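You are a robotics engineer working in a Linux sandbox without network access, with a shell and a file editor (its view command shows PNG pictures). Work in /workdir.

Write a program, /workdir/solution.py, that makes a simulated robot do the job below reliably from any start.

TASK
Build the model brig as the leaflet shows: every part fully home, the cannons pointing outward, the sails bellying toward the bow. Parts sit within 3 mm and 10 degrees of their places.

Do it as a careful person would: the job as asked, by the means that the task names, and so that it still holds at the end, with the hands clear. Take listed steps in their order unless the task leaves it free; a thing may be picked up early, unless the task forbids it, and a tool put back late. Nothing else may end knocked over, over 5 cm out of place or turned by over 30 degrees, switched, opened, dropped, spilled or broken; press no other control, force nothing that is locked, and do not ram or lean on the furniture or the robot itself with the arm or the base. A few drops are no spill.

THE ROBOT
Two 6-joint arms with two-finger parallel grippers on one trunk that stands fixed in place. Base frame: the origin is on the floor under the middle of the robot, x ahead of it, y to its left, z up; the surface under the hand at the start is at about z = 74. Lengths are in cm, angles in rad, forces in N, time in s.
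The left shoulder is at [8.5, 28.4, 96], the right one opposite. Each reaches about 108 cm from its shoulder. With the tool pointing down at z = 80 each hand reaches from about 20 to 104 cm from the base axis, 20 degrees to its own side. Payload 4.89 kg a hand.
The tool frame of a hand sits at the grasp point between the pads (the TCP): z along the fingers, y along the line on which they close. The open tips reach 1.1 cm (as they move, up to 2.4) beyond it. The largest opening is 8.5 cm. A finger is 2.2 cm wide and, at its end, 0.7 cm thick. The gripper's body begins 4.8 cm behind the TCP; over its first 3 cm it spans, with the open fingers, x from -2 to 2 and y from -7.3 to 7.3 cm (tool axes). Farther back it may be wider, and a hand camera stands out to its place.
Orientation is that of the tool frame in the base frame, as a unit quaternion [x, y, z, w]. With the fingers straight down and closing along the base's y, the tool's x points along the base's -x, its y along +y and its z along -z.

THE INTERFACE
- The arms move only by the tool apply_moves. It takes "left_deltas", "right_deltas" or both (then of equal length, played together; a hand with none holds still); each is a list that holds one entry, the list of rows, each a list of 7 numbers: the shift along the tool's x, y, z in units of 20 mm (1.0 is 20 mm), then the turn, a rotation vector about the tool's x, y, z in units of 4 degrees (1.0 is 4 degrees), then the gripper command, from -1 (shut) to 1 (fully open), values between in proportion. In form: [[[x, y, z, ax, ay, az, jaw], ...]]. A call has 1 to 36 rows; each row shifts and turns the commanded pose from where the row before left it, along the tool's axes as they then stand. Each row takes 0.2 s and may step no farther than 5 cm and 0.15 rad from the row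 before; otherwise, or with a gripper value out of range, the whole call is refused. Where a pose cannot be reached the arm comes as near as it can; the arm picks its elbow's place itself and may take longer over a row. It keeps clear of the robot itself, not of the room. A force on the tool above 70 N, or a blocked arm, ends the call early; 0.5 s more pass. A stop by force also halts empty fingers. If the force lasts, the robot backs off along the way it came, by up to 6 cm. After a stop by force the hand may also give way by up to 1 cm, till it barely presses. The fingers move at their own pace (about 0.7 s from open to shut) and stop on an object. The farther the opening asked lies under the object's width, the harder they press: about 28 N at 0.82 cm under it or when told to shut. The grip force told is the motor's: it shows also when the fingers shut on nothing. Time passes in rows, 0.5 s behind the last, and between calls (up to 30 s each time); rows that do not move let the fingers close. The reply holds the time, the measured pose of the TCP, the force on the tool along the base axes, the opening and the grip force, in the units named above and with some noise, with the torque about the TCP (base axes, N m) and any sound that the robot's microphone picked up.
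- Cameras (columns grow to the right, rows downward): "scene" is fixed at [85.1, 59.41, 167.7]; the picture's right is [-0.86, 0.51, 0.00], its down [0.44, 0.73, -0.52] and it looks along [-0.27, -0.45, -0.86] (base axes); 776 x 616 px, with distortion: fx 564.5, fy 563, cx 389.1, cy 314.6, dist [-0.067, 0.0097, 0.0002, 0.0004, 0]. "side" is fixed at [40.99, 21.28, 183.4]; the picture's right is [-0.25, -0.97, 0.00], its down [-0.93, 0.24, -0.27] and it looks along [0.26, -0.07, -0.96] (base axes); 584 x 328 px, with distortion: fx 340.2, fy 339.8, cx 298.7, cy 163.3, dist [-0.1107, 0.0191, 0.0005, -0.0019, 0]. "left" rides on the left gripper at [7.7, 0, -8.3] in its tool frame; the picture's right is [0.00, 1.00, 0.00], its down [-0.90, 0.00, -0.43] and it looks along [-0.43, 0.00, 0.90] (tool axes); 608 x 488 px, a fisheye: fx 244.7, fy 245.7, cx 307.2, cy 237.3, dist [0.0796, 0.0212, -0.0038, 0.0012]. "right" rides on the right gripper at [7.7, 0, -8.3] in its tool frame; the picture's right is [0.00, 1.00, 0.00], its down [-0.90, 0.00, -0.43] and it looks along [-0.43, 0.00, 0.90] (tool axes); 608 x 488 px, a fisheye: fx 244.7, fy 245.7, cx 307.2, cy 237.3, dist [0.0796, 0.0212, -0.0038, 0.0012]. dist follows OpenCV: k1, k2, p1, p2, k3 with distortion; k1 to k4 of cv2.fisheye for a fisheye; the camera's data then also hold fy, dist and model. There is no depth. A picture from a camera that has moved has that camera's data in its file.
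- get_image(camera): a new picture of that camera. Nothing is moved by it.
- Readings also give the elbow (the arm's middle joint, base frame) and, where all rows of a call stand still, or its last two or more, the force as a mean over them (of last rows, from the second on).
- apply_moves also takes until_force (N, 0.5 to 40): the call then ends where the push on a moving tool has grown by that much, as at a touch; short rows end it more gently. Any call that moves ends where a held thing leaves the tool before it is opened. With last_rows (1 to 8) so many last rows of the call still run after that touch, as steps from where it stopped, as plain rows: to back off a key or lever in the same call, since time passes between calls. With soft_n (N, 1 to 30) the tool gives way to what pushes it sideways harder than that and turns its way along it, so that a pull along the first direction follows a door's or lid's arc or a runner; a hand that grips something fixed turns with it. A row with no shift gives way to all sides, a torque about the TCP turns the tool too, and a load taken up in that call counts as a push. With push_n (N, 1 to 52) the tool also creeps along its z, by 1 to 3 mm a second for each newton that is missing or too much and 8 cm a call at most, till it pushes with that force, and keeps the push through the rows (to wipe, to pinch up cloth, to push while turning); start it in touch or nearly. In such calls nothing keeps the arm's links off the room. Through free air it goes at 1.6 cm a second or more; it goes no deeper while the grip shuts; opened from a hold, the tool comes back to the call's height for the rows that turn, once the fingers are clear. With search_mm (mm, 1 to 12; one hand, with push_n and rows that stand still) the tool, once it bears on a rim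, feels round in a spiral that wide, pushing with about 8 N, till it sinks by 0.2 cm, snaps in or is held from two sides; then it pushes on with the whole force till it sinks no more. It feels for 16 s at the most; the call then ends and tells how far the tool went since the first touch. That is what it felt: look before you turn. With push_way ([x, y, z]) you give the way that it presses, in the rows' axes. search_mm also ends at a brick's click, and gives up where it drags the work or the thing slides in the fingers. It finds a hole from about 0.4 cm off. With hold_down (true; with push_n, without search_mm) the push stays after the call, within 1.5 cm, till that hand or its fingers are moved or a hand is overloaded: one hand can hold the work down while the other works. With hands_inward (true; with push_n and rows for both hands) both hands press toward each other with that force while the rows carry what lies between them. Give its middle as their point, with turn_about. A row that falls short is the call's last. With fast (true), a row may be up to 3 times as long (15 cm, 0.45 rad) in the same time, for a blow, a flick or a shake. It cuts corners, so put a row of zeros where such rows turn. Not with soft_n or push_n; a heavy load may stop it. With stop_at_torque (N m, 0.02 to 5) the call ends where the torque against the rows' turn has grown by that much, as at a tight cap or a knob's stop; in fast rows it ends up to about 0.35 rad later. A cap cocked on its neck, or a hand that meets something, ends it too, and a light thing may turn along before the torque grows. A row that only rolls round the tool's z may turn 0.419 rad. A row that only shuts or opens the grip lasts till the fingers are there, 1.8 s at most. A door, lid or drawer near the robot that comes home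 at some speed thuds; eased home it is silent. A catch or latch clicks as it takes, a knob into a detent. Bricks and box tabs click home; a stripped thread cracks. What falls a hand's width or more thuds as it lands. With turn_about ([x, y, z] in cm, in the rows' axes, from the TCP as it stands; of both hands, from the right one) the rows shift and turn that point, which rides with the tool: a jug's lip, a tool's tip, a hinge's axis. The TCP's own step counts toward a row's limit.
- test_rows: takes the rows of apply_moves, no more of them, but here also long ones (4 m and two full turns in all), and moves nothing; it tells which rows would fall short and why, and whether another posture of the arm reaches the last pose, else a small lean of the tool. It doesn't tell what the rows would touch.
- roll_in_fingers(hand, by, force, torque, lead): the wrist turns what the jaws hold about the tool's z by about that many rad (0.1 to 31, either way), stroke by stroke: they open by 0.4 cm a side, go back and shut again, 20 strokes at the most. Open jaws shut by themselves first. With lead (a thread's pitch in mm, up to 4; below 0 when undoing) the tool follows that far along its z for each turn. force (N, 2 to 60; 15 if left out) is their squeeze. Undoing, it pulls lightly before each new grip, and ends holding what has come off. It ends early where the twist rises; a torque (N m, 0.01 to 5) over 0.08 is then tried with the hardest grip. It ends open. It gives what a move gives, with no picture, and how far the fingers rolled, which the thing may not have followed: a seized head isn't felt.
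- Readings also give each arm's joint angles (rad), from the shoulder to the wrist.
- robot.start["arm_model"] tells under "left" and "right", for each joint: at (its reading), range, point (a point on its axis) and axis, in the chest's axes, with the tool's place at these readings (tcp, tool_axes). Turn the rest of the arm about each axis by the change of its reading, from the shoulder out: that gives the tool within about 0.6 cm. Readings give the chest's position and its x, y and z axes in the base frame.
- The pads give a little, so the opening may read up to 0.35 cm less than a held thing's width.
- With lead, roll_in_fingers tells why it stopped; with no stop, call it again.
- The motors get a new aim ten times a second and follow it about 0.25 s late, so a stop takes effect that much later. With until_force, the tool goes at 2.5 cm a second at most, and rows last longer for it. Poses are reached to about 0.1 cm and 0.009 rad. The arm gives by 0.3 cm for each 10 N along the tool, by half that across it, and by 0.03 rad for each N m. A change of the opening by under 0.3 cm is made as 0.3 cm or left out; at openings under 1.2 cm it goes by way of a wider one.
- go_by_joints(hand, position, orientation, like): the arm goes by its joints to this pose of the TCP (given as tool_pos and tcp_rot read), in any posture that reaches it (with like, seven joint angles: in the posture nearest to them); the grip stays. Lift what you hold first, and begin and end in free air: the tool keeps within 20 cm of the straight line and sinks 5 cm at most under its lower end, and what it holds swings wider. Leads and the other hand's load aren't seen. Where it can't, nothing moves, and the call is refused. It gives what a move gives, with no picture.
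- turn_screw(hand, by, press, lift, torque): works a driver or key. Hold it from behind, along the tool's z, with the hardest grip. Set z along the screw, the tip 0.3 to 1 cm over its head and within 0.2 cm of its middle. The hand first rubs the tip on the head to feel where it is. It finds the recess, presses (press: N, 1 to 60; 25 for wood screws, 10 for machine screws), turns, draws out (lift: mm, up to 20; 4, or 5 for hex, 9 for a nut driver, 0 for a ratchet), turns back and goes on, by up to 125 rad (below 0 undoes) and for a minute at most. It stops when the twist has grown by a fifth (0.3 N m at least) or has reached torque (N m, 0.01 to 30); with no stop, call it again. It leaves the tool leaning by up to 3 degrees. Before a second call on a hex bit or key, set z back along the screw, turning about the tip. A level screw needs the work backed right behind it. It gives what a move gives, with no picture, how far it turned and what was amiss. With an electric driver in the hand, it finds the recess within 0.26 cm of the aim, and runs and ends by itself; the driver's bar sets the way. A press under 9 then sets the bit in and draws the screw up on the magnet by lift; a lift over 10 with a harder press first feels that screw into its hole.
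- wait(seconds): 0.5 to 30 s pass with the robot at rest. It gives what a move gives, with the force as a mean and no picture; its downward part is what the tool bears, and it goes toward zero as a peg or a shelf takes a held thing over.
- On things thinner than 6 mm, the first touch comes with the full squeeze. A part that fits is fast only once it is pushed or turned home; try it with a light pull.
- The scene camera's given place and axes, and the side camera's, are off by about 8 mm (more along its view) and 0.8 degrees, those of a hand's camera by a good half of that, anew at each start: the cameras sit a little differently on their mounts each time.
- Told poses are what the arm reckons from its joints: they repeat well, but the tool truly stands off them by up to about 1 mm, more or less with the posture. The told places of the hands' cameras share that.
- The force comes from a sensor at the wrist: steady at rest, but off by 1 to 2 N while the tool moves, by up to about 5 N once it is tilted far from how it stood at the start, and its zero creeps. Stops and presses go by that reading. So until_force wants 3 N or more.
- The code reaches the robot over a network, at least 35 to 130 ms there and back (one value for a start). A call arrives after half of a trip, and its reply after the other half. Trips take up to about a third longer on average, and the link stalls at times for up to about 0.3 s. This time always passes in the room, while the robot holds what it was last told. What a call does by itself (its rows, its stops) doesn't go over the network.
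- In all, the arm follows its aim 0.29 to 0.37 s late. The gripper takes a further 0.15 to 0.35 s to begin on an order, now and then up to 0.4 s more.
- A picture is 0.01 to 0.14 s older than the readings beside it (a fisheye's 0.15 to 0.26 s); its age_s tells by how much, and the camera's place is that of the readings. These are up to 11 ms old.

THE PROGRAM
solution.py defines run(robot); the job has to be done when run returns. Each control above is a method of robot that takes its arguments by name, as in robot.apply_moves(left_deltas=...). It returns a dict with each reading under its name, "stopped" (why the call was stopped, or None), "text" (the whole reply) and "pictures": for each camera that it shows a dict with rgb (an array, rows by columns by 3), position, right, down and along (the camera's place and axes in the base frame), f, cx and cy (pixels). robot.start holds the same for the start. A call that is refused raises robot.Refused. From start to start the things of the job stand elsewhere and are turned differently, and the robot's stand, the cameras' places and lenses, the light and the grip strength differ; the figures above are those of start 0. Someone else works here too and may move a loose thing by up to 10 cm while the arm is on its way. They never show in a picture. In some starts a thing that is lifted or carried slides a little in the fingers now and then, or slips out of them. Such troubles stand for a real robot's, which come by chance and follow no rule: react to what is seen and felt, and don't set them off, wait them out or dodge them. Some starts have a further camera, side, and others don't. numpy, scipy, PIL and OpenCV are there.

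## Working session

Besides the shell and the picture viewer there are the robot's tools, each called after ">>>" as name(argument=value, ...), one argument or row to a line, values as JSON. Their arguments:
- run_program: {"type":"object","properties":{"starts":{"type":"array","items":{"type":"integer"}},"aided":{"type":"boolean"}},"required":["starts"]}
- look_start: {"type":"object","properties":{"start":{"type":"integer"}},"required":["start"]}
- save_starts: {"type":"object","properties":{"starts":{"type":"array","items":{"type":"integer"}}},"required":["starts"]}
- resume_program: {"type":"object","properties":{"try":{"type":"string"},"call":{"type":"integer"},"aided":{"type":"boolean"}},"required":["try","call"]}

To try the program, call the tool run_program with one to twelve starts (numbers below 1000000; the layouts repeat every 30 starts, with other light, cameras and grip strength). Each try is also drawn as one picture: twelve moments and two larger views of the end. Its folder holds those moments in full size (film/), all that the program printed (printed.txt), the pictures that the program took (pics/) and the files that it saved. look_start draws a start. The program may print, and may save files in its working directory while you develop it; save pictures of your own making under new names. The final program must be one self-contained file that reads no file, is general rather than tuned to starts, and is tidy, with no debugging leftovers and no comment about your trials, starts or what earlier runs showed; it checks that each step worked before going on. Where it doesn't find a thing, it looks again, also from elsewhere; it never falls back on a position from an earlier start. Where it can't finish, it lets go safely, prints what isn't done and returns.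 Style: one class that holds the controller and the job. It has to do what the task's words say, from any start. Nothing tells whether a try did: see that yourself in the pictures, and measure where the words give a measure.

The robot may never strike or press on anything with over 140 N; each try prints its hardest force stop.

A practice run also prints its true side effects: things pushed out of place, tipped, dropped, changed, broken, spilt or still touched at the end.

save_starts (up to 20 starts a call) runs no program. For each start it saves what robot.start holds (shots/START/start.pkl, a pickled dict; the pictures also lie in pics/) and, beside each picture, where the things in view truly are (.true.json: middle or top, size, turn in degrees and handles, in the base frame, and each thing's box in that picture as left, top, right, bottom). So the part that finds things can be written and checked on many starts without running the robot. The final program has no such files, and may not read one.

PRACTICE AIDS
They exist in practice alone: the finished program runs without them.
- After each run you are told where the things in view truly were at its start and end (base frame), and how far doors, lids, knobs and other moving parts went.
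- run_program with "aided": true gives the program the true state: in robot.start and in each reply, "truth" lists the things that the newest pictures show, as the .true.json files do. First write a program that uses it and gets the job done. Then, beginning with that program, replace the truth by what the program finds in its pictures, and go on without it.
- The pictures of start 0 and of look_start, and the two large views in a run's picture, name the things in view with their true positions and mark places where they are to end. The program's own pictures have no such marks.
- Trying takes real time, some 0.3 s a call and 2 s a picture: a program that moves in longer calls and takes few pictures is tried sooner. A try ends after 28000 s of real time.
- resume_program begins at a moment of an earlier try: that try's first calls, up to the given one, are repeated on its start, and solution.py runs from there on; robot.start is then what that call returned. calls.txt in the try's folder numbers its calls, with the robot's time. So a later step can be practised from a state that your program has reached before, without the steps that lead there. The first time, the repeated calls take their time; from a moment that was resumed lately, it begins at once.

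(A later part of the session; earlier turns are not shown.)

```bash
cd /workdir; cat > sl.sh <<'E'
cd /workdir; python3 sumlog.py $(ls runs | grep "^$1") | sed 's/EXAMINE stray [^F]*F:/EX:/g; s/EXAMINE F:/EX:/g; s/ sc [0-9]*//g; s/ UNSURE/?/g; s/ sure//g; s/ up 1.00//g; s/stopped in row [0-9]* ([a-z]* hand): //; s/; the commanded pose i//' | grep -v '^ hull 0.[89][0-9]* calibrated 0.[89][0-9]* calibrated 0.[89][0-9]* SWEEP\( EX:[^E]*\)*$' | grep -v '^t[0-9]* [a-z ]* S . c[0-9.]* w[0-9.]*: A0.[3-9][0-9] L0.[3-9][0-9] [RS][0-9/.]* t[0-9.]* s\(-0.[012]\|0.0\)[0-9] L0.[3-9][0-9] p15:\(-0.[012]\|0.0\)[0-9] H[0-9.]*\( P-\?0.0[0-9]\)\?\( EX:[^E]*\)*$' | cut -c1-${2:-330}
E
bash sl.sh 028; cat endview.py
```

```text
## 028_start1005
t137 cannon S l c0.7 w1.6: A0.53 L0.49 R315/0.90 t0.82 s0.25 L0.46 p15:0.26 L0.49 p30:0.21 H4.1 P-0.00
t218 cannon R l c4.9 w4.1: A0.49 SET_DOWN L0.39 EX:cannon [57.56 5.03 74.82] sh 0.51
t389 helm S l c0.4 w1.8: A0.51 L0.38 R72/0.67 t0.22 s0.24 L0.55 p15:0.21 L0.53 p30:0.17 H2.3 P-0.01
t527 wide sail S l c0.9 w1.64: A0.59 L0.57[0 1 2][-0.01 -0.01 0.28] turn [-0.09 5.05 0.17] S0.52 t-0.16 L0.72 p15:-0.17 H1.5
t712 narrow sail S l c0.7 w1.44: A0.61 L0.61 S0.62 t-0.14 L0.69 p15:-0.12 H1.5 EX:pennant [84.41 -38.44 75.64] up 0.04 sh 0.52? EX:pennant [73.88 -43.59 74.79] sh 0.42?
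t765 pennant S r c0.3 w1.4: A0.44 L0.60 S0.54 t-0.04 L0.58 p15:-0.05 H1.2 PUSH_FREE pennant [84.41 -38.44 75.64] [92.8 21. 67.2] up 0.04 sh 0.52 PUSHED_FREE False [84.41 -38.44 75.64] [92.8 21. 67.2] EX:pennant [85.26 -38.87 74.79] sh 0.55?
INSPECT H3.0 H2.4 H1.8 H5.1 H2.2 H3.4 H2.8 H3.1 H3.2 CLOSE H-1.2 H4.0 H-1.2 H3.6 H-1.2 H3.5 H-1.2 H3.3 H-1.2 H3.0 H-1.2 H5.4 H-1.2 H2.4 H-1.2 H2.3 H-1.2 H2.7
end t 958 cpu 128.124
## 028_start1006
t80 cannon S l c0.7 w1.6: A0.50 STOP[54]the held thing left the tool SOUND heard thud SET_DOWN RESCAN stray 26/0.56 26/0.55 F:cannon [69.8 26.16 75.67] up -0.06 sh 0.55? FAILED cannon EX:cannon [69.81 26.14 75.66] up -0.04 sh 0.55?
t274 cannon R l c2.8 w2.37: A0.49 SET_DOWN L0.59 EX:cannon [63.5 11.68 75.64] up -0.01 sh 0.58?
t316 cannon R l c4.9 w4.1: A0.66 SET_DOWN STOP[162]the held thing left the tool; the commanded pose  RESCAN stray 22/0.55 15/0.35 F:cannon [63.78 13.45 75.63] up 0.68 sh 0.55? EX:cannon [63.76 13.43 75.73] up 0.68 sh 0.52?
t377 cannon S l c1.5 w1.6: A0.61 L0.63 R226/0.84 t0.64 s0.12 L0.46 p15:0.13 L0.58 p30:0.16 H4.0 P0.06
t428 boat R l c2.8 w5.9: A0.78 SET_DOWN STOP[210]the held thing left the tool RESCAN stray 46/0.52 43/0.52 F:boat [65.3 8.78 75.72] up 0.06 sh 0.52? EX:boat [65.32 8.81 75.69] up 0.12 sh 0.46?
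t481 boat R l c4.4 w5.9: A0.45 SET_DOWN L0.43 EX:boat [62.5 11.71 74.86] sh 0.75
t526 boat S l c0.2 w2.2: A0.77 L0.66 R116/0.88 t0.07 L0.61[0 -1 0][0.05 0.06 -0.25] turn [0.15 -0.05 0.04] p15:0.08 H3.6 P-0.03
t806 wide sail S l c0.7 w1.64: A0.65 L0.64 S0.54 t-0.10 L0.63 p15:-0.11 H2.2 EX:topmast [91.81 -33.76 74.81] sh 0.64?
t975 narrow sail S l c0.7 w1.44: A0.63 L0.61 S0.67 t-0.14 L0.65 p15:-0.15 H2.2 EX:pennant [91.86 -20.55 74.85] sh 0.66?
t1067 pennant R r c0.4 w1.4: A0.55 SET_DOWN L0.52 EX:pennant [62.6 -0.26 74.78] sh 0.57
t1108 pennant S l c0.4 w1.4: A0.52 STOP[496]the held thing left the tool; the commanded pose  SOUND heard thud SET_DOWN RESCAN stray 13/0.56 16/0.54 F:pennant [68.06 10.71 75.46] up 0.01 sh 0.54? FAILED pennant EX:pennant [68.04 10.71 75.49] up -0.00 sh 0.56?
t1164 pennant R l c3.3 w1.4: A0.55 SET_DOWN L0.50 EX:pennant [62.51 -0.35 74.81] sh 0.58
t1213 pennant S l c0.4 w1.4: A0.50 STOP[541]the held thing left the tool SET_DOWN RESCAN stray 15/0.55 14/0.54 F:pennant [62.56 -0.59 75.51] up -0.01 sh 0.54? FAILED pennant EX:pennant [62.58 -0.6 75.53] up -0.00 sh 0.58?
t1265 pennant R r c2.8 w1.4: A0.60 STOP[565]the held thing left the tool; the commanded pose  SET_DOWN RESCAN stray 13/0.64 13/0.62 F:pennant [62.59 -1.13 75.43] up 0.01 sh 0.62? EX:pennant [62.62 -1.12 75.46] up 0.00 sh 0.66?
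t1324 pennant R r c2.8 w1.4: A0.67 SET_DOWN L0.63 EX:pennant [62.61 -0.36 74.79] sh 0.64
INSPECT H2.9 H2.7 H1.3 H4.7 H1.8 H3.5 H3.3 H3.7 H3.7 CLOSE H-1.2 H4.4 H-1.2 H4.1 H-1.2 H3.9 H-1.2 H3.4 H-1.2 H2.7 H-1.2 H5.0 H-1.2 H1.7 H-1.2 H2.6 H-1.2 H2.3
end t 1519 cpu 220.12
## 028_start1007
t216 cannon R l c5.4 w4.1: A0.69 FAILED cannon EX:cannon [45. 9.39 74.81] up 0.00 sh 0.57?
t239 cannon R l c5.0 w4.1: A0.68 SET_DOWN L0.48 EX:cannon [54.07 20.07 74.84] sh 0.63
t560 wide sail S l c0.6 w1.64: A0.72 L0.62 S0.57 t-0.14 L0.71 p15:-0.16 H2.3 EX:topmast [49.29 -17.45 74.77] sh 0.68? EX:topmast [54.96 -27.94 74.79] sh 0.67?
t738 narrow sail S l c0.6 w1.44: A0.75 L0.63 S0.71 t-0.17 L0.60 p15:-0.19 H2.3 EX:pennant [80.69 -18.43 74.8] sh 0.59?
t828 pennant R r c0.3 w1.4: A0.55 SET_DOWN L0.51 EX:pennant [53.88 0.53 74.78] sh 0.54
INSPECT H3.1 H3.2 H2.0 H5.5 H2.4 H3.9 H3.9 H4.3 H4.5 CLOSE H-1.2 H4.1 H-1.2 H4.5 H-1.2 H3.8 H-1.2 H4.2 H-1.2 H3.2 H-1.2 H5.7 H-1.2 H2.0 H-1.2 H2.2 H-1.2 H2.6
end t 1012 cpu 135.985
## 028_start1008
t261 boat S l c0.1 w2.2: A0.81 L0.71 R112/0.91 t-0.01 L0.72 p15:-0.00 H3.8 P-0.02 EX:deck house [49.82 -6.46 74.82] sh 0.66?
t484 wide sail S l c0.7 w1.64: A0.67 L0.57[0 0 2][0.17 0.06 0.05] turn [-0.69 4.89 -0.39] S0.57 t0.07 L0.68 p15:0.06 H1.7
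t603 topmast S r c0.3 w0.6: A0.54 L0.47[0 5 0][-0.02 -0.02 1.55] turn [0.18 0.11 0.03] S0.63 t-0.05 L0.61 p15:-0.05 H4.4
t751 pennant S r c0.6 w1.4: A0.51 STOP[360]the held thing left the tool; the commanded pose SOUND heard thud SET_DOWN RESCAN stray 8/0.60 9/0.60 F:pennant [47.96 -47.66 74.65] up 0.01 sh 0.60? FAILED pennant EX:pennant [47.9 -47.7 74.71] up 0.01 sh 0.61?
INSPECT H3.2 H2.7 H2.0 H5.4 H2.8 H4.0 H3.2 H4.3 H4.1 CLOSE H-1.2 H3.6 H-1.2 H4.3 H-1.2 H3.9 H-1.2 H3.9 H-1.2 H3.5 H-1.2 H5.7 H-1.2 H2.4 H-1.2 H2.5 H-1.2 H2.9
end t 939 cpu 122.287
## 028_start1009
t304 deck house S l c0.4 w4.2: A0.56 L0.64[0 2 0][0.03 0.03 0.57] turn [-0.61 -0.09 0.31] R69/0.86 t-0.02 L0.74 p15:-0.03 H5.5 P0.03
t518 wide sail S l c0.6 w1.64: A0.65 L0.64 S0.59 t-0.04 L0.63[0 1 0][-0.1 -0.05 0.12] turn [0.48 -0. 0.08] p15:-0.17 H2.0 EX:topmast [59.24 -31.74 74.75] sh 0.66
INSPECT H2.8 H2.3 H1.5 H5.3 H2.7 H3.1 H2.1 H3.6 H3.4 CLOSE H-1.2 H4.0 H-1.2 H3.8 H-1.2 H3.0 H-1.2 H2.7 H-1.2 H3.4 H-1.2 H5.7 H-1.2 H2.1 H-1.2 H1.8 H-1.2 H1.9
end t 901 cpu 107.489
## 028_start1010
t280 boat S l c0.1 w2.2: A0.78 L0.55 R153/0.85 t-0.04 L0.58 p15:-0.04 H4.4 P-0.06 EX:deck house [45.23 8.73 74.78] sh 0.67?
t534 wide sail S l c0.6 w1.64: A0.71 L0.56 S0.57 t-0.04 L0.71 p15:-0.07 H2.3 EX:topmast [79.02 -9.6 75.68] up -0.15 sh 0.61?
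t622 topmast R r c1.8 w0.92: A0.63 SET_DOWN L0.55 EX:topmast [45.11 -0.36 76.52] up -0.16 sh 0.64?
t664 topmast R r c4.3 w0.92: A0.57 SET_DOWN L0.59 EX:topmast [47.47 -0.88 74.8] sh 0.64
t713 topmast S l c0.1 w0.6: A0.57 L0.53[0 3 0][-0.12 -0. 0.72] turn [-0.05 0.41 -0.17] S0.58 t-0.28 L0.62 p15:-0.28 H4.5
t786 narrow sail S l c0.6 w1.44: A0.69 L0.71 S0.65 t-0.07 L0.67 p15:-0.08 H2.0 EX:pennant [45.94 -23.45 74.8] sh 0.62?
INSPECT H2.7 H3.1 H2.7 H5.7 H3.4 H3.8 H3.1 H4.1 H3.8 CLOSE H-1.2 H4.3 H-1.2 H3.8 H-1.2 H3.3 H-1.2 H4.0 H-1.2 H3.8 H-1.2 H5.4 H-1.2 H3.3 H-1.2 H2.3 H-1.2 H2.3
end t 1018 cpu 144.897
## 028_start1011
t229 cannon S l c0.7 w1.6: A0.65 L0.53 R189/0.89 t0.84 s0.35 L0.53 p15:0.35 L0.62 p30:0.28 H4.9 P0.02
t274 boat S l c0.1 w2.2: A0.80 L0.70 R120/0.90 t0.01 L0.74 p15:0.00 H4.2 P-0.07 EX:deck house [43.99 3.03 74.81] sh 0.71?
t558 wide sail S l c0.6 w1.64: A0.60 L0.64 S0.55 t-0.06 L0.61 p15:-0.07 H2.5 EX:topmast [53.8 -26.24 74.79] sh 0.65 EX:topmast [44.9 -20.26 74.79] sh 0.62?
t665 topmast S r c0.1 w0.6: A0.61 STOP[312]the held thing left the tool; the commanded pose SOUND heard thud SET_DOWN RESCAN F:topmast [59.23 -10.41 74.74] sh 0.71 FAILED topmast
t742 narrow sail S l c0.6 w1.44: A0.57 STOP[348]the held thing left the tool SET_DOWN RESCAN stray 116/0.65 113/0.64 F:narrow sail [52.27 37.89 76.29] up -0.44 sh 0.64? FAILED narrow sail EX:narrow sail [52.28 37.86 76.3] up -0.45 sh 0.67?
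t832 narrow sail R l c0.5 w1.44: A0.43 SET_DOWN L0.64 EX:narrow sail [47.55 13.02 76.33] up -0.45 sh 0.78?
INSPECT H2.6 H2.4 H1.5 H5.1 H2.5 H3.6 H2.9 H3.6 H3.4 CLOSE H-1.2 H4.7 H-1.2 H3.8 H-1.2 H4.1 H-1.2 H3.4 H-1.2 H3.0 H-1.2 H5.7 H-1.2 H2.1 H-1.2 H2.4 H-1.2 H2.5
end t 1112 cpu 150.195
## 028_start1012
t226 cannon R l c2.8 w4.1: A0.56 SET_DOWN L0.52 EX:cannon [62.53 13.16 74.84] sh 0.55
t325 boat S l c0.2 w2.2: A0.80 L0.66 R120/0.89 t0.02 L0.72 p15:-0.01 H4.7 P-0.07 EX:deck house [59.72 -9.07 74.79] sh 0.75?
t539 wide sail S l c1.1 w1.64: A0.70 L0.54[0 1 0][-0.1 -0.02 0.2] turn [0.07 0.72 0.23] S0.56 t-0.20 L0.70 p15:-0.20 H2.1
t583 wide sail S l c0.7 w1.64: A0.70 L0.69 S0.56 t-0.08 L0.73 p15:-0.10 H2.7 EX:topmast [59.12 -26.58 74.79] sh 0.63?
t631 topmast S l c0.4 w0.6: A0.64 L0.50[0 4 0][-0.05 -0.02 1.16] turn [-0.04 0.24 0.27] S0.63 t-0.12 L0.62 p15:-0.14 H4.7
t670 topmast S r c0.5 w0.6: A0.62 L0.51[0 4 0][0.38 0.04 1.27] turn [-0.11 0.03 0.27] S0.67 t-0.07 L0.61 p15:-0.08 H4.5
t750 narrow sail S l c0.7 w1.44: A0.64 L0.67 S0.70 t-0.13 L0.70 p15:-0.12 H2.2 EX:pennant [73.07 -35.87 74.79] sh 0.58?
INSPECT H3.1 H2.9 H1.9 H5.6 H3.6 H4.3 H3.6 H4.3 H3.9 CLOSE H-1.2 H4.6 H-1.2 H4.1 H-1.2 H4.0 H-1.2 H4.0 H-1.2 H4.0 H-1.2 H5.7 H-1.2 H3.0 H-1.2 H2.6 H-1.2 H3.0
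end t 968 cpu 131.465
## 028_start1013
t321 deck house S r c0.4 w4.2: A0.62 L0.62 R59/0.87 t-0.04 L0.63 p15:-0.06 H5.7 P0.05 EX:helm [58.22 -51.36 74.88] up -0.01 sh 0.50?
t380 helm R r c4.7 w2.9: A0.53 SET_DOWN L0.60 EX:helm [50.55 3.08 74.83] sh 0.47
t592 wide sail S l c0.6 w1.64: A0.64 L0.54 S0.58 t-0.05 L0.69 p15:-0.28 H2.4 EX:topmast [76.28 -32.2 74.81] sh 0.65?
t753 narrow sail S l c0.6 w1.44: A0.66 L0.61 S0.66 t-0.07 L0.56 p15:-0.34 H2.1
t791 pennant S r c0.3 w1.4: A0.49 L0.30[0 1 2][0.09 -0.07 0.23] turn [-0.02 7.97 0.29] S0.60 t0.22 s-0.34 L0.45 p15:-0.31 H1.2
INSPECT H3.1 H2.7 H1.8 H5.5 H2.3 H4.4 H3.9 H4.2 H3.9 CLOSE H-1.2 H4.5 H-1.2 H4.7 H-1.2 H4.1 H-1.2 H4.2 H-1.2 H3.0 H-1.2 H5.6 H-1.2 H1.7 H-1.2 H1.8 H-1.2 H2.6
end t 985 cpu 131.825
## 028_start1014
t228 cannon R l c2.8 w4.1: A0.49 SET_DOWN L0.60 EX:cannon [47.6 13.18 74.83] sh 0.57
t315 boat S l c0.1 w2.2: A0.79 L0.65 R136/0.87 t-0.00 L0.69 p15:0.01 H3.9 P-0.02 EX:deck house [43.87 -15.63 74.83] sh 0.64?
t362 deck house S l c0.4 w4.2: A0.69 L0.73 R75/0.90 t0.44 s0.52 L0.59[0 2 0][0.01 -0.02 0.55] turn [-0.01 0.58 0.06] p15:-0.02 H5.3 P0.09
t642 topmast S r c0.1 w0.6: A0.41 L0.43 S0.50 t0.21 s0.19 L0.50 p15:0.20 L0.47 p30:0.17 H3.8
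t701 topmast S l c0.1 w0.6: A0.56 L0.44[0 5 0][0.01 -0. 1.54] turn [0.06 0.05 0.03] S0.60 t-0.03 L0.59 p15:-0.06 H4.4
t779 narrow sail S l c0.6 w1.44: A0.70 L0.55[0 1 0][0.02 -0.04 0.3] turn [0.4 3.17 0.44] S0.66 t-0.20 L0.66 p15:-0.20 H2.3 EX:pennant [49.45 -37.64 74.8] sh 0.47?
INSPECT H2.6 H2.1 H1.1 H4.8 H1.3 H2.0 H3.3 H2.8 H3.3 H3.2 CLOSE H-1.2 H3.2 H-1.2 H3.7 H-1.2 H2.6 H-1.2 H3.0 H-1.2 H1.9 H-1.2 H5.1 H-1.2 H1.6 H-1.2 H1.8 H-1.2 H2.2
end t 1022 cpu 126.334
from lib import *
ims=[]
for r in sys.argv[1:]:
    D=loadrun(r); L=open(f'runs/{r}/log.txt').read().split('INSPECT')
    import re
    idx=[int(x) for x in re.findall(r'picture (\d+)',L[-1])][:3] if len(L)>1 else [len(D['shots'])-1]
    best=None
    for i in idx:
        v=view_at(D,i); hull=[p for n,p,_ in v.s['world'] if n=='hull'][0]; w=abs(unit(v.pose[:3,3]-hull[:3,3])@hull[:3,1])
        if best is None or w>best[0]: best=w,v,hull
    _,v,hull=best; c=project(v,carry(hull,9*Z)); im=overlay(v,[],520,half=170,centre=c); cv2.putText(im,r,(5,20),0,0.7,(0,255,255),2); ims.append(im)
ims+=[np.zeros_like(ims[0])]*(-len(ims)%3)
cv2.imwrite('o.png',np.vstack([np.hstack(ims[i:i+3]) for i in range(0,len(ims),3)]))
```

```bash
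cd /workdir && ls && cat dev_head.py && cat mk.sh final.sh && wc -l src/*
```

```text
__pycache__
cam.py
cases.py
col.npy
col1.py
col2.py
col3.py
deckfit.pkl
deckfit.py
deckfit2.py
det.sh
dev_head.py
dev_tail.py
devbase.py
devlib.py
dims.py
drops.py
ed.py
endview.py
exp_tail.py
fin.py
final.sh
h1.txt
h2.txt
lib.py
meas.py
meas2.py
mk.sh
mont.py
o.png
o1.png
old
pics
rect.py
runs
shots
sl.sh
solution.py
src
start0
sumlog.py
t1.py
t10.py
t11.py
t12.py
t13.py
t14.py
t15.py
t16.py
t17.py
t18.py
t19.py
t2.py
t20.py
t21.py
t22.py
t23.py
t24.py
t25.py
t26.py
t27.py
t28.py
t29.py
t3.py
t30.py
t31.py
t32.py
t33.py
t34.py
t35.py
t36.py
t37.py
t38.py
t39.py
t4.py
t40.py
t41.py
t42.py
t43.py
t44.py
t45.py
t46.py
t47.py
t48.py
t49.py
t5.py
t50.py
t51.py
t52.py
t53.py
t54.py
t55.py
t56.py
t6.py
t7.py
t8.py
t9.py
v
CLOSE=1
#!/bin/bash
cd /workdir; cat src/a_*.py dev_head.py src/[b-y]_*.py dev_tail.py > solution.py; python3 -m py_compile solution.py
#!/bin/bash
cd /workdir
{ cat src/[a-y]_*.py | grep -v 'self\.note('; printf '\n\ndef run(robot):\n    BrigBuilder(robot).build()\n'; } > solution.py
python3 -m py_compile solution.py; awk 'length>120{print FILENAME": "FNR": "length}' solution.py; wc solution.py
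    77 src/a_geom.py
   141 src/b_shape.py
   156 src/c_kit.py
   116 src/d_arm.py
    59 src/e_view.py
   111 src/f_edges.py
    88 src/g_bench.py
   282 src/h_parts.py
    80 src/i_stray.py
   207 src/m_job.py
   186 src/n_survey.py
   145 src/p_plan.py
   282 src/q_do.py
  1930 total
```

```bash
cd /workdir && cat src/q_do.py
```

```text
    # ---- handling a part

    def approach(self, plan):
        """Goes to just above a part. Tells whether it and its neighbours still lie as they did."""
        thing, was = plan.thing, plan.thing.place
        if not self.travel(plan.hand, was @ plan.tool @ pose(-6 * Z), plan.opening):
            return False
        view = self.snap(plan.hand)
        gone = self.forget_gone([view])
        if gone:
            self.rescan(gone[0].place[:3, 3], gone[0].kind)
            return False
        others = self.solids(thing)
        place, share = fit_part(thing, [view], others)
        if share > 0.25 and not thing.upright:
            place = fit_part(thing, [view] + thing.views, others)[0]
        self.note('approach', share, inverse(was) @ place)
        thing.sure = share > 0.25 and norm(place[:3, 3] - was[:3, 3]) < 0.8 and angle_between(place, was) < 12
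        if thing.sure:
            self.relocate(thing, place)
        return thing.sure

    def grasp(self, plan):
        """Takes up a part from just above it. Tells whether it is in the hand."""
        thing, hand = plan.thing, plan.hand
        tool, thing.sure = thing.place @ plan.tool, False
        above = tool @ pose(-3 * Z)
        descent = between(self.tool(hand), above, 0.5) + between(above, tool, 0.5) + [tool]
        if self.follow(hand, descent, until_force=8) and norm(self.tool(hand)[:3, 3] - tool[:3, 3]) < 0.4:
            self.set_jaw(hand, 0)
            if abs(self.width(hand) - plan.width + 0.1) < 0.4:
                grip, meant = inverse(self.tool(hand)) @ thing.place, inverse(plan.tool)
                grip = swing(grip[:3, :3] @ meant[1, :3], Y) @ pose(-tip_of(plan.width) * Z) @ grip
                thing.grip = pose((0, meant[1, 3] - grip[1, 3], tip_of(plan.width))) @ grip
                thing.width, self.load[hand] = self.width(hand), thing
                self.remove(thing)
                self.move(hand, nudged(self.tool(hand), max(thing.kind.depth + 0.8, 2) * Z), 0.6)
                return True
            self.set_jaw(hand, plan.opening)
        self.move(hand, self.tool(hand) @ pose(-6 * Z))
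        return False

    def holds(self, hand):
        """Whether the hand's load is still between its fingers as it was."""
        return abs(self.width(hand) - self.load[hand].width) < 0.25

    def is_empty(self, hand):
        """Whether the fingers shut on nothing."""
        self.set_jaw(hand, 0)
        return self.width(hand) < 0.15

    def refit_load(self, hand, view):
        """Fits the held part to the hand's picture; it may have slid or tipped in the fingers."""
        thing, tool, fits = self.load[hand], self.tool(hand), []
        pads = carry(tool, 1.5 * Z)
        slips = np.array(list(itertools.product(range(-1, 2), range(-1, 6), range(-4, 5))))
        for slip in slips[abs(slips).sum(1) <= 5]:
            aside, down, tip = slip * (0.25, 0.3, np.radians(4))
            guess = nudged(tool @ thing.grip, aside * tool[:3, 0] - down * Z, tip * tool[:3, 1], pads)
            stiffness = springs((0.1, 0.04, 0.1 if down else 0.02), (0.4, 2 if tip else 1, 1), tool)
            place, share = fit_edges(thing.shape, guess, [view], stiffness, self.solids(), pads)
            fits.append(Record(place=place, merit=share - 0.07 * any(slip) - 0.04 * np.count_nonzero(slip)))
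            self.note(fits[-1].__dict__.update(slip=slip))
        thing.grip = inverse(tool) @ max(fits, key=lambda fit: fit.merit).place
        self.note('load', *[f'{f.slip} {f.merit:.2f}' for f in sorted(fits, key=lambda fit: -fit.merit)[:3]])

    def sight_seat(self, seat, view, hand):
        """Where this hand's picture shows a seat, by the deck or by the mast under it; None if it does not."""
        load, hull = self.load[hand], self.hull.place
        others = self.solids(self.hull, *[other.part for other in seat.under])
        others.append((load.shape, self.tool(hand) @ load.grip))
        if not seat.under:
            return self.seat_place(seat) if self.sight_deck(view, self.seat_place(seat)[:3, 3], others) else None
        rig = make_shape([(carry(other.offset, corners), paint)
                          for other in seat.under for corners, paint in other.kind.shape.pieces], 0.3)
        fits = []
        for shift in 0.2 * np.array([0 * X, X, -X, Y, -Y]):
            place, share = fit_edges(rig, nudged(hull, shift), [view], springs((0.2, 0.2, 0.02), [0.02] * 3), others,
                                     reaches=(5, 3, 2, 1.5))
            fits.append(Record(place=place, merit=share - 0.3 * norm(shift)))
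        best = max(fits, key=lambda fit: fit.merit)
        self.note('support', best.merit, (best.place - hull)[:2, 3])
        return best.place @ seat.offset if best.merit > 0.3 else None

    def settle_at(self, hand, goal, up):
        """Comes down on a pose exactly; small steps stick, so a miss is made good from higher up."""
        self.move(hand, goal, 0.5)
        for _ in range(2):
            miss = goal[:3, 3] - self.tool(hand)[:3, 3]
            if norm(miss - (miss @ up) * up) < 0.04 and angle_between(self.tool(hand), goal) < 0.4:
                break
            above = nudged(goal, up)
            self.follow(hand, [above, above] + between(above, goal, 0.5) + [goal])

    def press(self, hand, way, force, **options):
        tool = self.tool(hand)
        self.follow(hand, [tool, tool], push_n=force, push_way=[float(v) for v in way @ tool[:3, :3]], **options)

    def push_home(self, hand, place, search):
        """Lowers the held part into a seat by touch and pushes it home. Tells whether it went in."""
        thing, up = self.load[hand], place[:3, 2]
        foot, engaged = thing.shape.corners[thing.shape.corners[:, 2] == 0], 0.2 + thing.kind.depth / 3

        def gap():
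            return carry(inverse(place) @ self.tool(hand) @ thing.grip, foot)[:, 2].max()

        self.move(hand, nudged(self.tool(hand), -(gap() + 0.5) * up), 0.1 + thing.kind.depth / 20, until_force=6)
        self.note('touch', gap())
        if gap() > 0.2 and self.holds(hand):
            self.press(hand, -up, 12, search_mm=search)
            self.note('searched', gap())
        for force in (15, 30):
            if not self.holds(hand):
                break
            self.press(hand, -up, force)
            self.press(hand, -up, 2)
            self.refit_load(hand, self.snap(hand))
            self.note('pushed', force, gap())
            if not 0.12 < gap() < engaged:
                break
        return self.holds(hand) and -1 < gap() < engaged

    def insert(self, plan):
        """Sets the held part into its seat, feeling wider at each attempt. Tells whether it is home."""
        thing, hand, depth = plan.thing, plan.hand, plan.seat.kind.depth

        def tool_at(place, height):
            return place @ pose(height * Z) @ plan.variant @ inverse(thing.grip)

        for attempt, search in enumerate((3, 5, 5, 7)):
            above = tool_at(self.seat_place(plan.seat), depth + 1.6 + attempt)
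            if not (self.holds(hand) and self.travel(hand, above) and self.holds(hand)):
                break
            view = self.snap(hand)
            self.refit_load(hand, view)
            place = self.sight_seat(plan.seat, view, hand)
            if place is None and attempt == 0:
                self.refind_ship(hand)
                continue
            place = self.seat_place(plan.seat) if place is None else place
            self.settle_at(hand, tool_at(place, depth + 0.4), place[:3, 2])
            if self.push_home(hand, place, search):
                return True
            self.move(hand, nudged(self.tool(hand), (tool_at(place, depth + 1.6) - self.tool(hand))[2, 3] * Z), 0.5)
        return False

    def release(self, hand, place, opening):
        """Lets the held part go, where it stands at this place, and draws the hand away."""
        thing, self.load[hand] = self.load[hand], None
        thing.place = place
        self.add(thing)
        self.set_jaw(hand, opening)
        self.move(hand, self.tool(hand) @ pose(-6 * Z), 1.5)

    def set_down(self, hand, place, opening):
        """Lays the held part down at a place, or puts it back on its stand there, by touch."""
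        thing = self.load[hand]
        depth = thing.kind.depth if thing.rest.stand and place is thing.place else 0
        hovers = [nudged(place, (depth + height) * Z) @ inverse(thing.grip) for height in (1.5, 7)]
        if any(not self.is_empty(hand) and self.travel(hand, hover) for hover in hovers) and self.holds(hand):
            self.refit_load(hand, self.snap(hand))
            self.settle_at(hand, nudged(place, (depth + 1) * Z) @ inverse(thing.grip), Z)
            if depth:
                self.push_home(hand, place, 5)
        if not self.is_empty(hand):
            corners = carry(self.tool(hand) @ thing.grip, thing.shape.corners)
            self.move(hand, nudged(self.tool(hand), (TABLE_TOP - 0.5 - corners[:, 2].min()) * Z), 0.2, until_force=4)
            self.release(hand, self.tool(hand) @ thing.grip, max(opening, self.width(hand) + 0.5))

    def push_free(self, thing):
        """Pushes a part that the fingers do not get hold of toward the open. Tells whether it could."""
        plan = not thing.rest.stand and not is_aloft(thing) and self.plan_push(thing)
        if not plan or not self.travel(plan.hand, plan.tool @ pose(-6 * Z), 0):
            return False
        if self.move(plan.hand, plan.tool, 0.5, until_force=6):
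            self.move(plan.hand, nudged(plan.tool, plan.shift), 0.5, until_force=8)
            self.relocate(thing, nudged(thing.place, 0.8 * (self.tool(plan.hand) - plan.tool)[:3, 3]))
        self.move(plan.hand, self.tool(plan.hand) @ pose(-6 * Z))
        thing.sure = False
        return True

    def shows(self, thing, views, bar=0.0):
        """How far above this bar a fitted part shows, the right way round, in these pictures or else in closer ones."""
        def margin(views):
            right, wrong = (clarity(thing.shape, thing.place @ spin(Z, turn), views, self.solids(thing))
                            for turn in (0, 180))
            self.note('shows', thing.kind.name, wrong, right, bar)
            return max(right - bar, 0) if right > wrong - 0.6 else 0

        return margin(views) or margin(self.look_round(carry(thing.place, thing.shape.middle), 20, 25))

    def pat_down(self, hand, thing):
        """Presses on a part in a pocket with the shut fingertips. Tells whether its top is where it should be."""
        height = next(width for axis, width, *_ in thing.kind.faces if axis is Z)
        tool = swing(self.tool(hand)[:3, 2], -Z) @ self.tool(hand)
        tool[:3, 3] = carry(thing.place, (height + tip_of(0)) * Z)
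        self.set_jaw(hand, 0)
        for turn in (0, 90, -90, 180):
            top = tool @ spin(Z, turn)
            if self.room(hand, top, 0, skip=[thing]) > 0.2 and self.travel(hand, nudged(top, 1.2 * Z)):
                self.move(hand, nudged(top, -0.6 * Z), 0.12, until_force=8)
                proud = (self.tool(hand) - top)[2, 3]
                self.note('proud', thing.kind.name, proud)
                self.move(hand, nudged(top, 4 * Z))
                return abs(proud) < 0.22
        return True

    def carry_out(self, plan):
        """Takes a part to its seat, or to where it is laid down on the way. Tells whether that worked."""
        thing, hand = plan.thing, plan.hand
        if not self.approach(plan) or not self.grasp(plan):
            return False
        if plan.seat and self.insert(plan):
            self.release(hand, self.seat_place(plan.seat), plan.release)
            thing.clarity = self.shows(thing, [self.snap(hand)])
            if not thing.clarity:
                self.remove(thing)
                self.rescan(thing.place[:3, 3], thing.kind)
            elif thing.kind.depth > 1 or self.pat_down(hand, thing):
                thing.loose, plan.seat.part = False, thing
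            return not thing.loose
        self.set_down(hand, *((thing.place, plan.opening) if plan.seat else (plan.goal, plan.release)))
        if self.load[hand]:
            self.load[hand], lost = None, self.tool(hand)[:3, 3]
            self.set_jaw(hand, 4)
            self.rescan(lost, thing.kind)
            self.search(thing.kind)
        return not plan.seat

    # ---- the build

    def fill(self, seats):
        """Carries out one step of the leaflet. Tells whether all its seats are filled."""
        kind, second_looks = seats[0].kind, 1
        for _ in range(7 + 3 * len(seats)):
            free = [seat for seat in seats if seat.part is None]
            if not free:
                break
            for _ in range(2):
                if not self.loose(kind):
                    self.search(kind)
                for thing in self.loose(kind):
                    if not thing.sure:
                        self.examine(thing)
            plan = self.next_move(free)
            if plan:
                tried = plan.hand, plan.thing.place @ plan.tool
                kind.failed = [] if self.carry_out(plan) else kind.failed + [tried]
                if len(kind.failed) % 4 == 3 and any(thing is plan.thing for thing in self.loose()):
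                    self.push_free(plan.thing)
            elif not any(map(self.push_free, self.loose(kind))):
                if not (second_looks and self.loose(kind)):
                    break
                second_looks -= 1
                for thing in self.loose(kind):
                    thing.sure = False
        return all(seat.part for seat in seats)

    def inspect(self):
        """Looks the ship over from the top down; a seat whose part does not show is empty. Tells whether none is."""
        views, borne = self.look_round(carry(self.hull.place, 8 * Z), 30, 30), set()
        for seat in self.seats[::-1]:
            if id(seat) in borne or self.shows(seat.part, views, seat.part.clarity / 3):
                borne.update(map(id, seat.under))
            else:
                self.remove(seat.part)
                seat.part = None
        return all(seat.part for seat in self.seats)

    def build(self):
        try:
            for _ in range(2 if self.survey() else 0):
                if not all(map(self.fill, self.steps)) or self.inspect():
                    break
        except self.robot.Refused as refusal:
            print('The robot refused a move:', refusal)
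        for hand in HANDS:
            if self.load[hand]:
                self.set_down(hand, self.load[hand].place, 0)
            self.park(hand)
        undone = [seat.kind.name for seat in self.seats if seat.part is None]
        print('Not fitted: ' + ', '.join(undone) if undone else 'The brig is built.')
```

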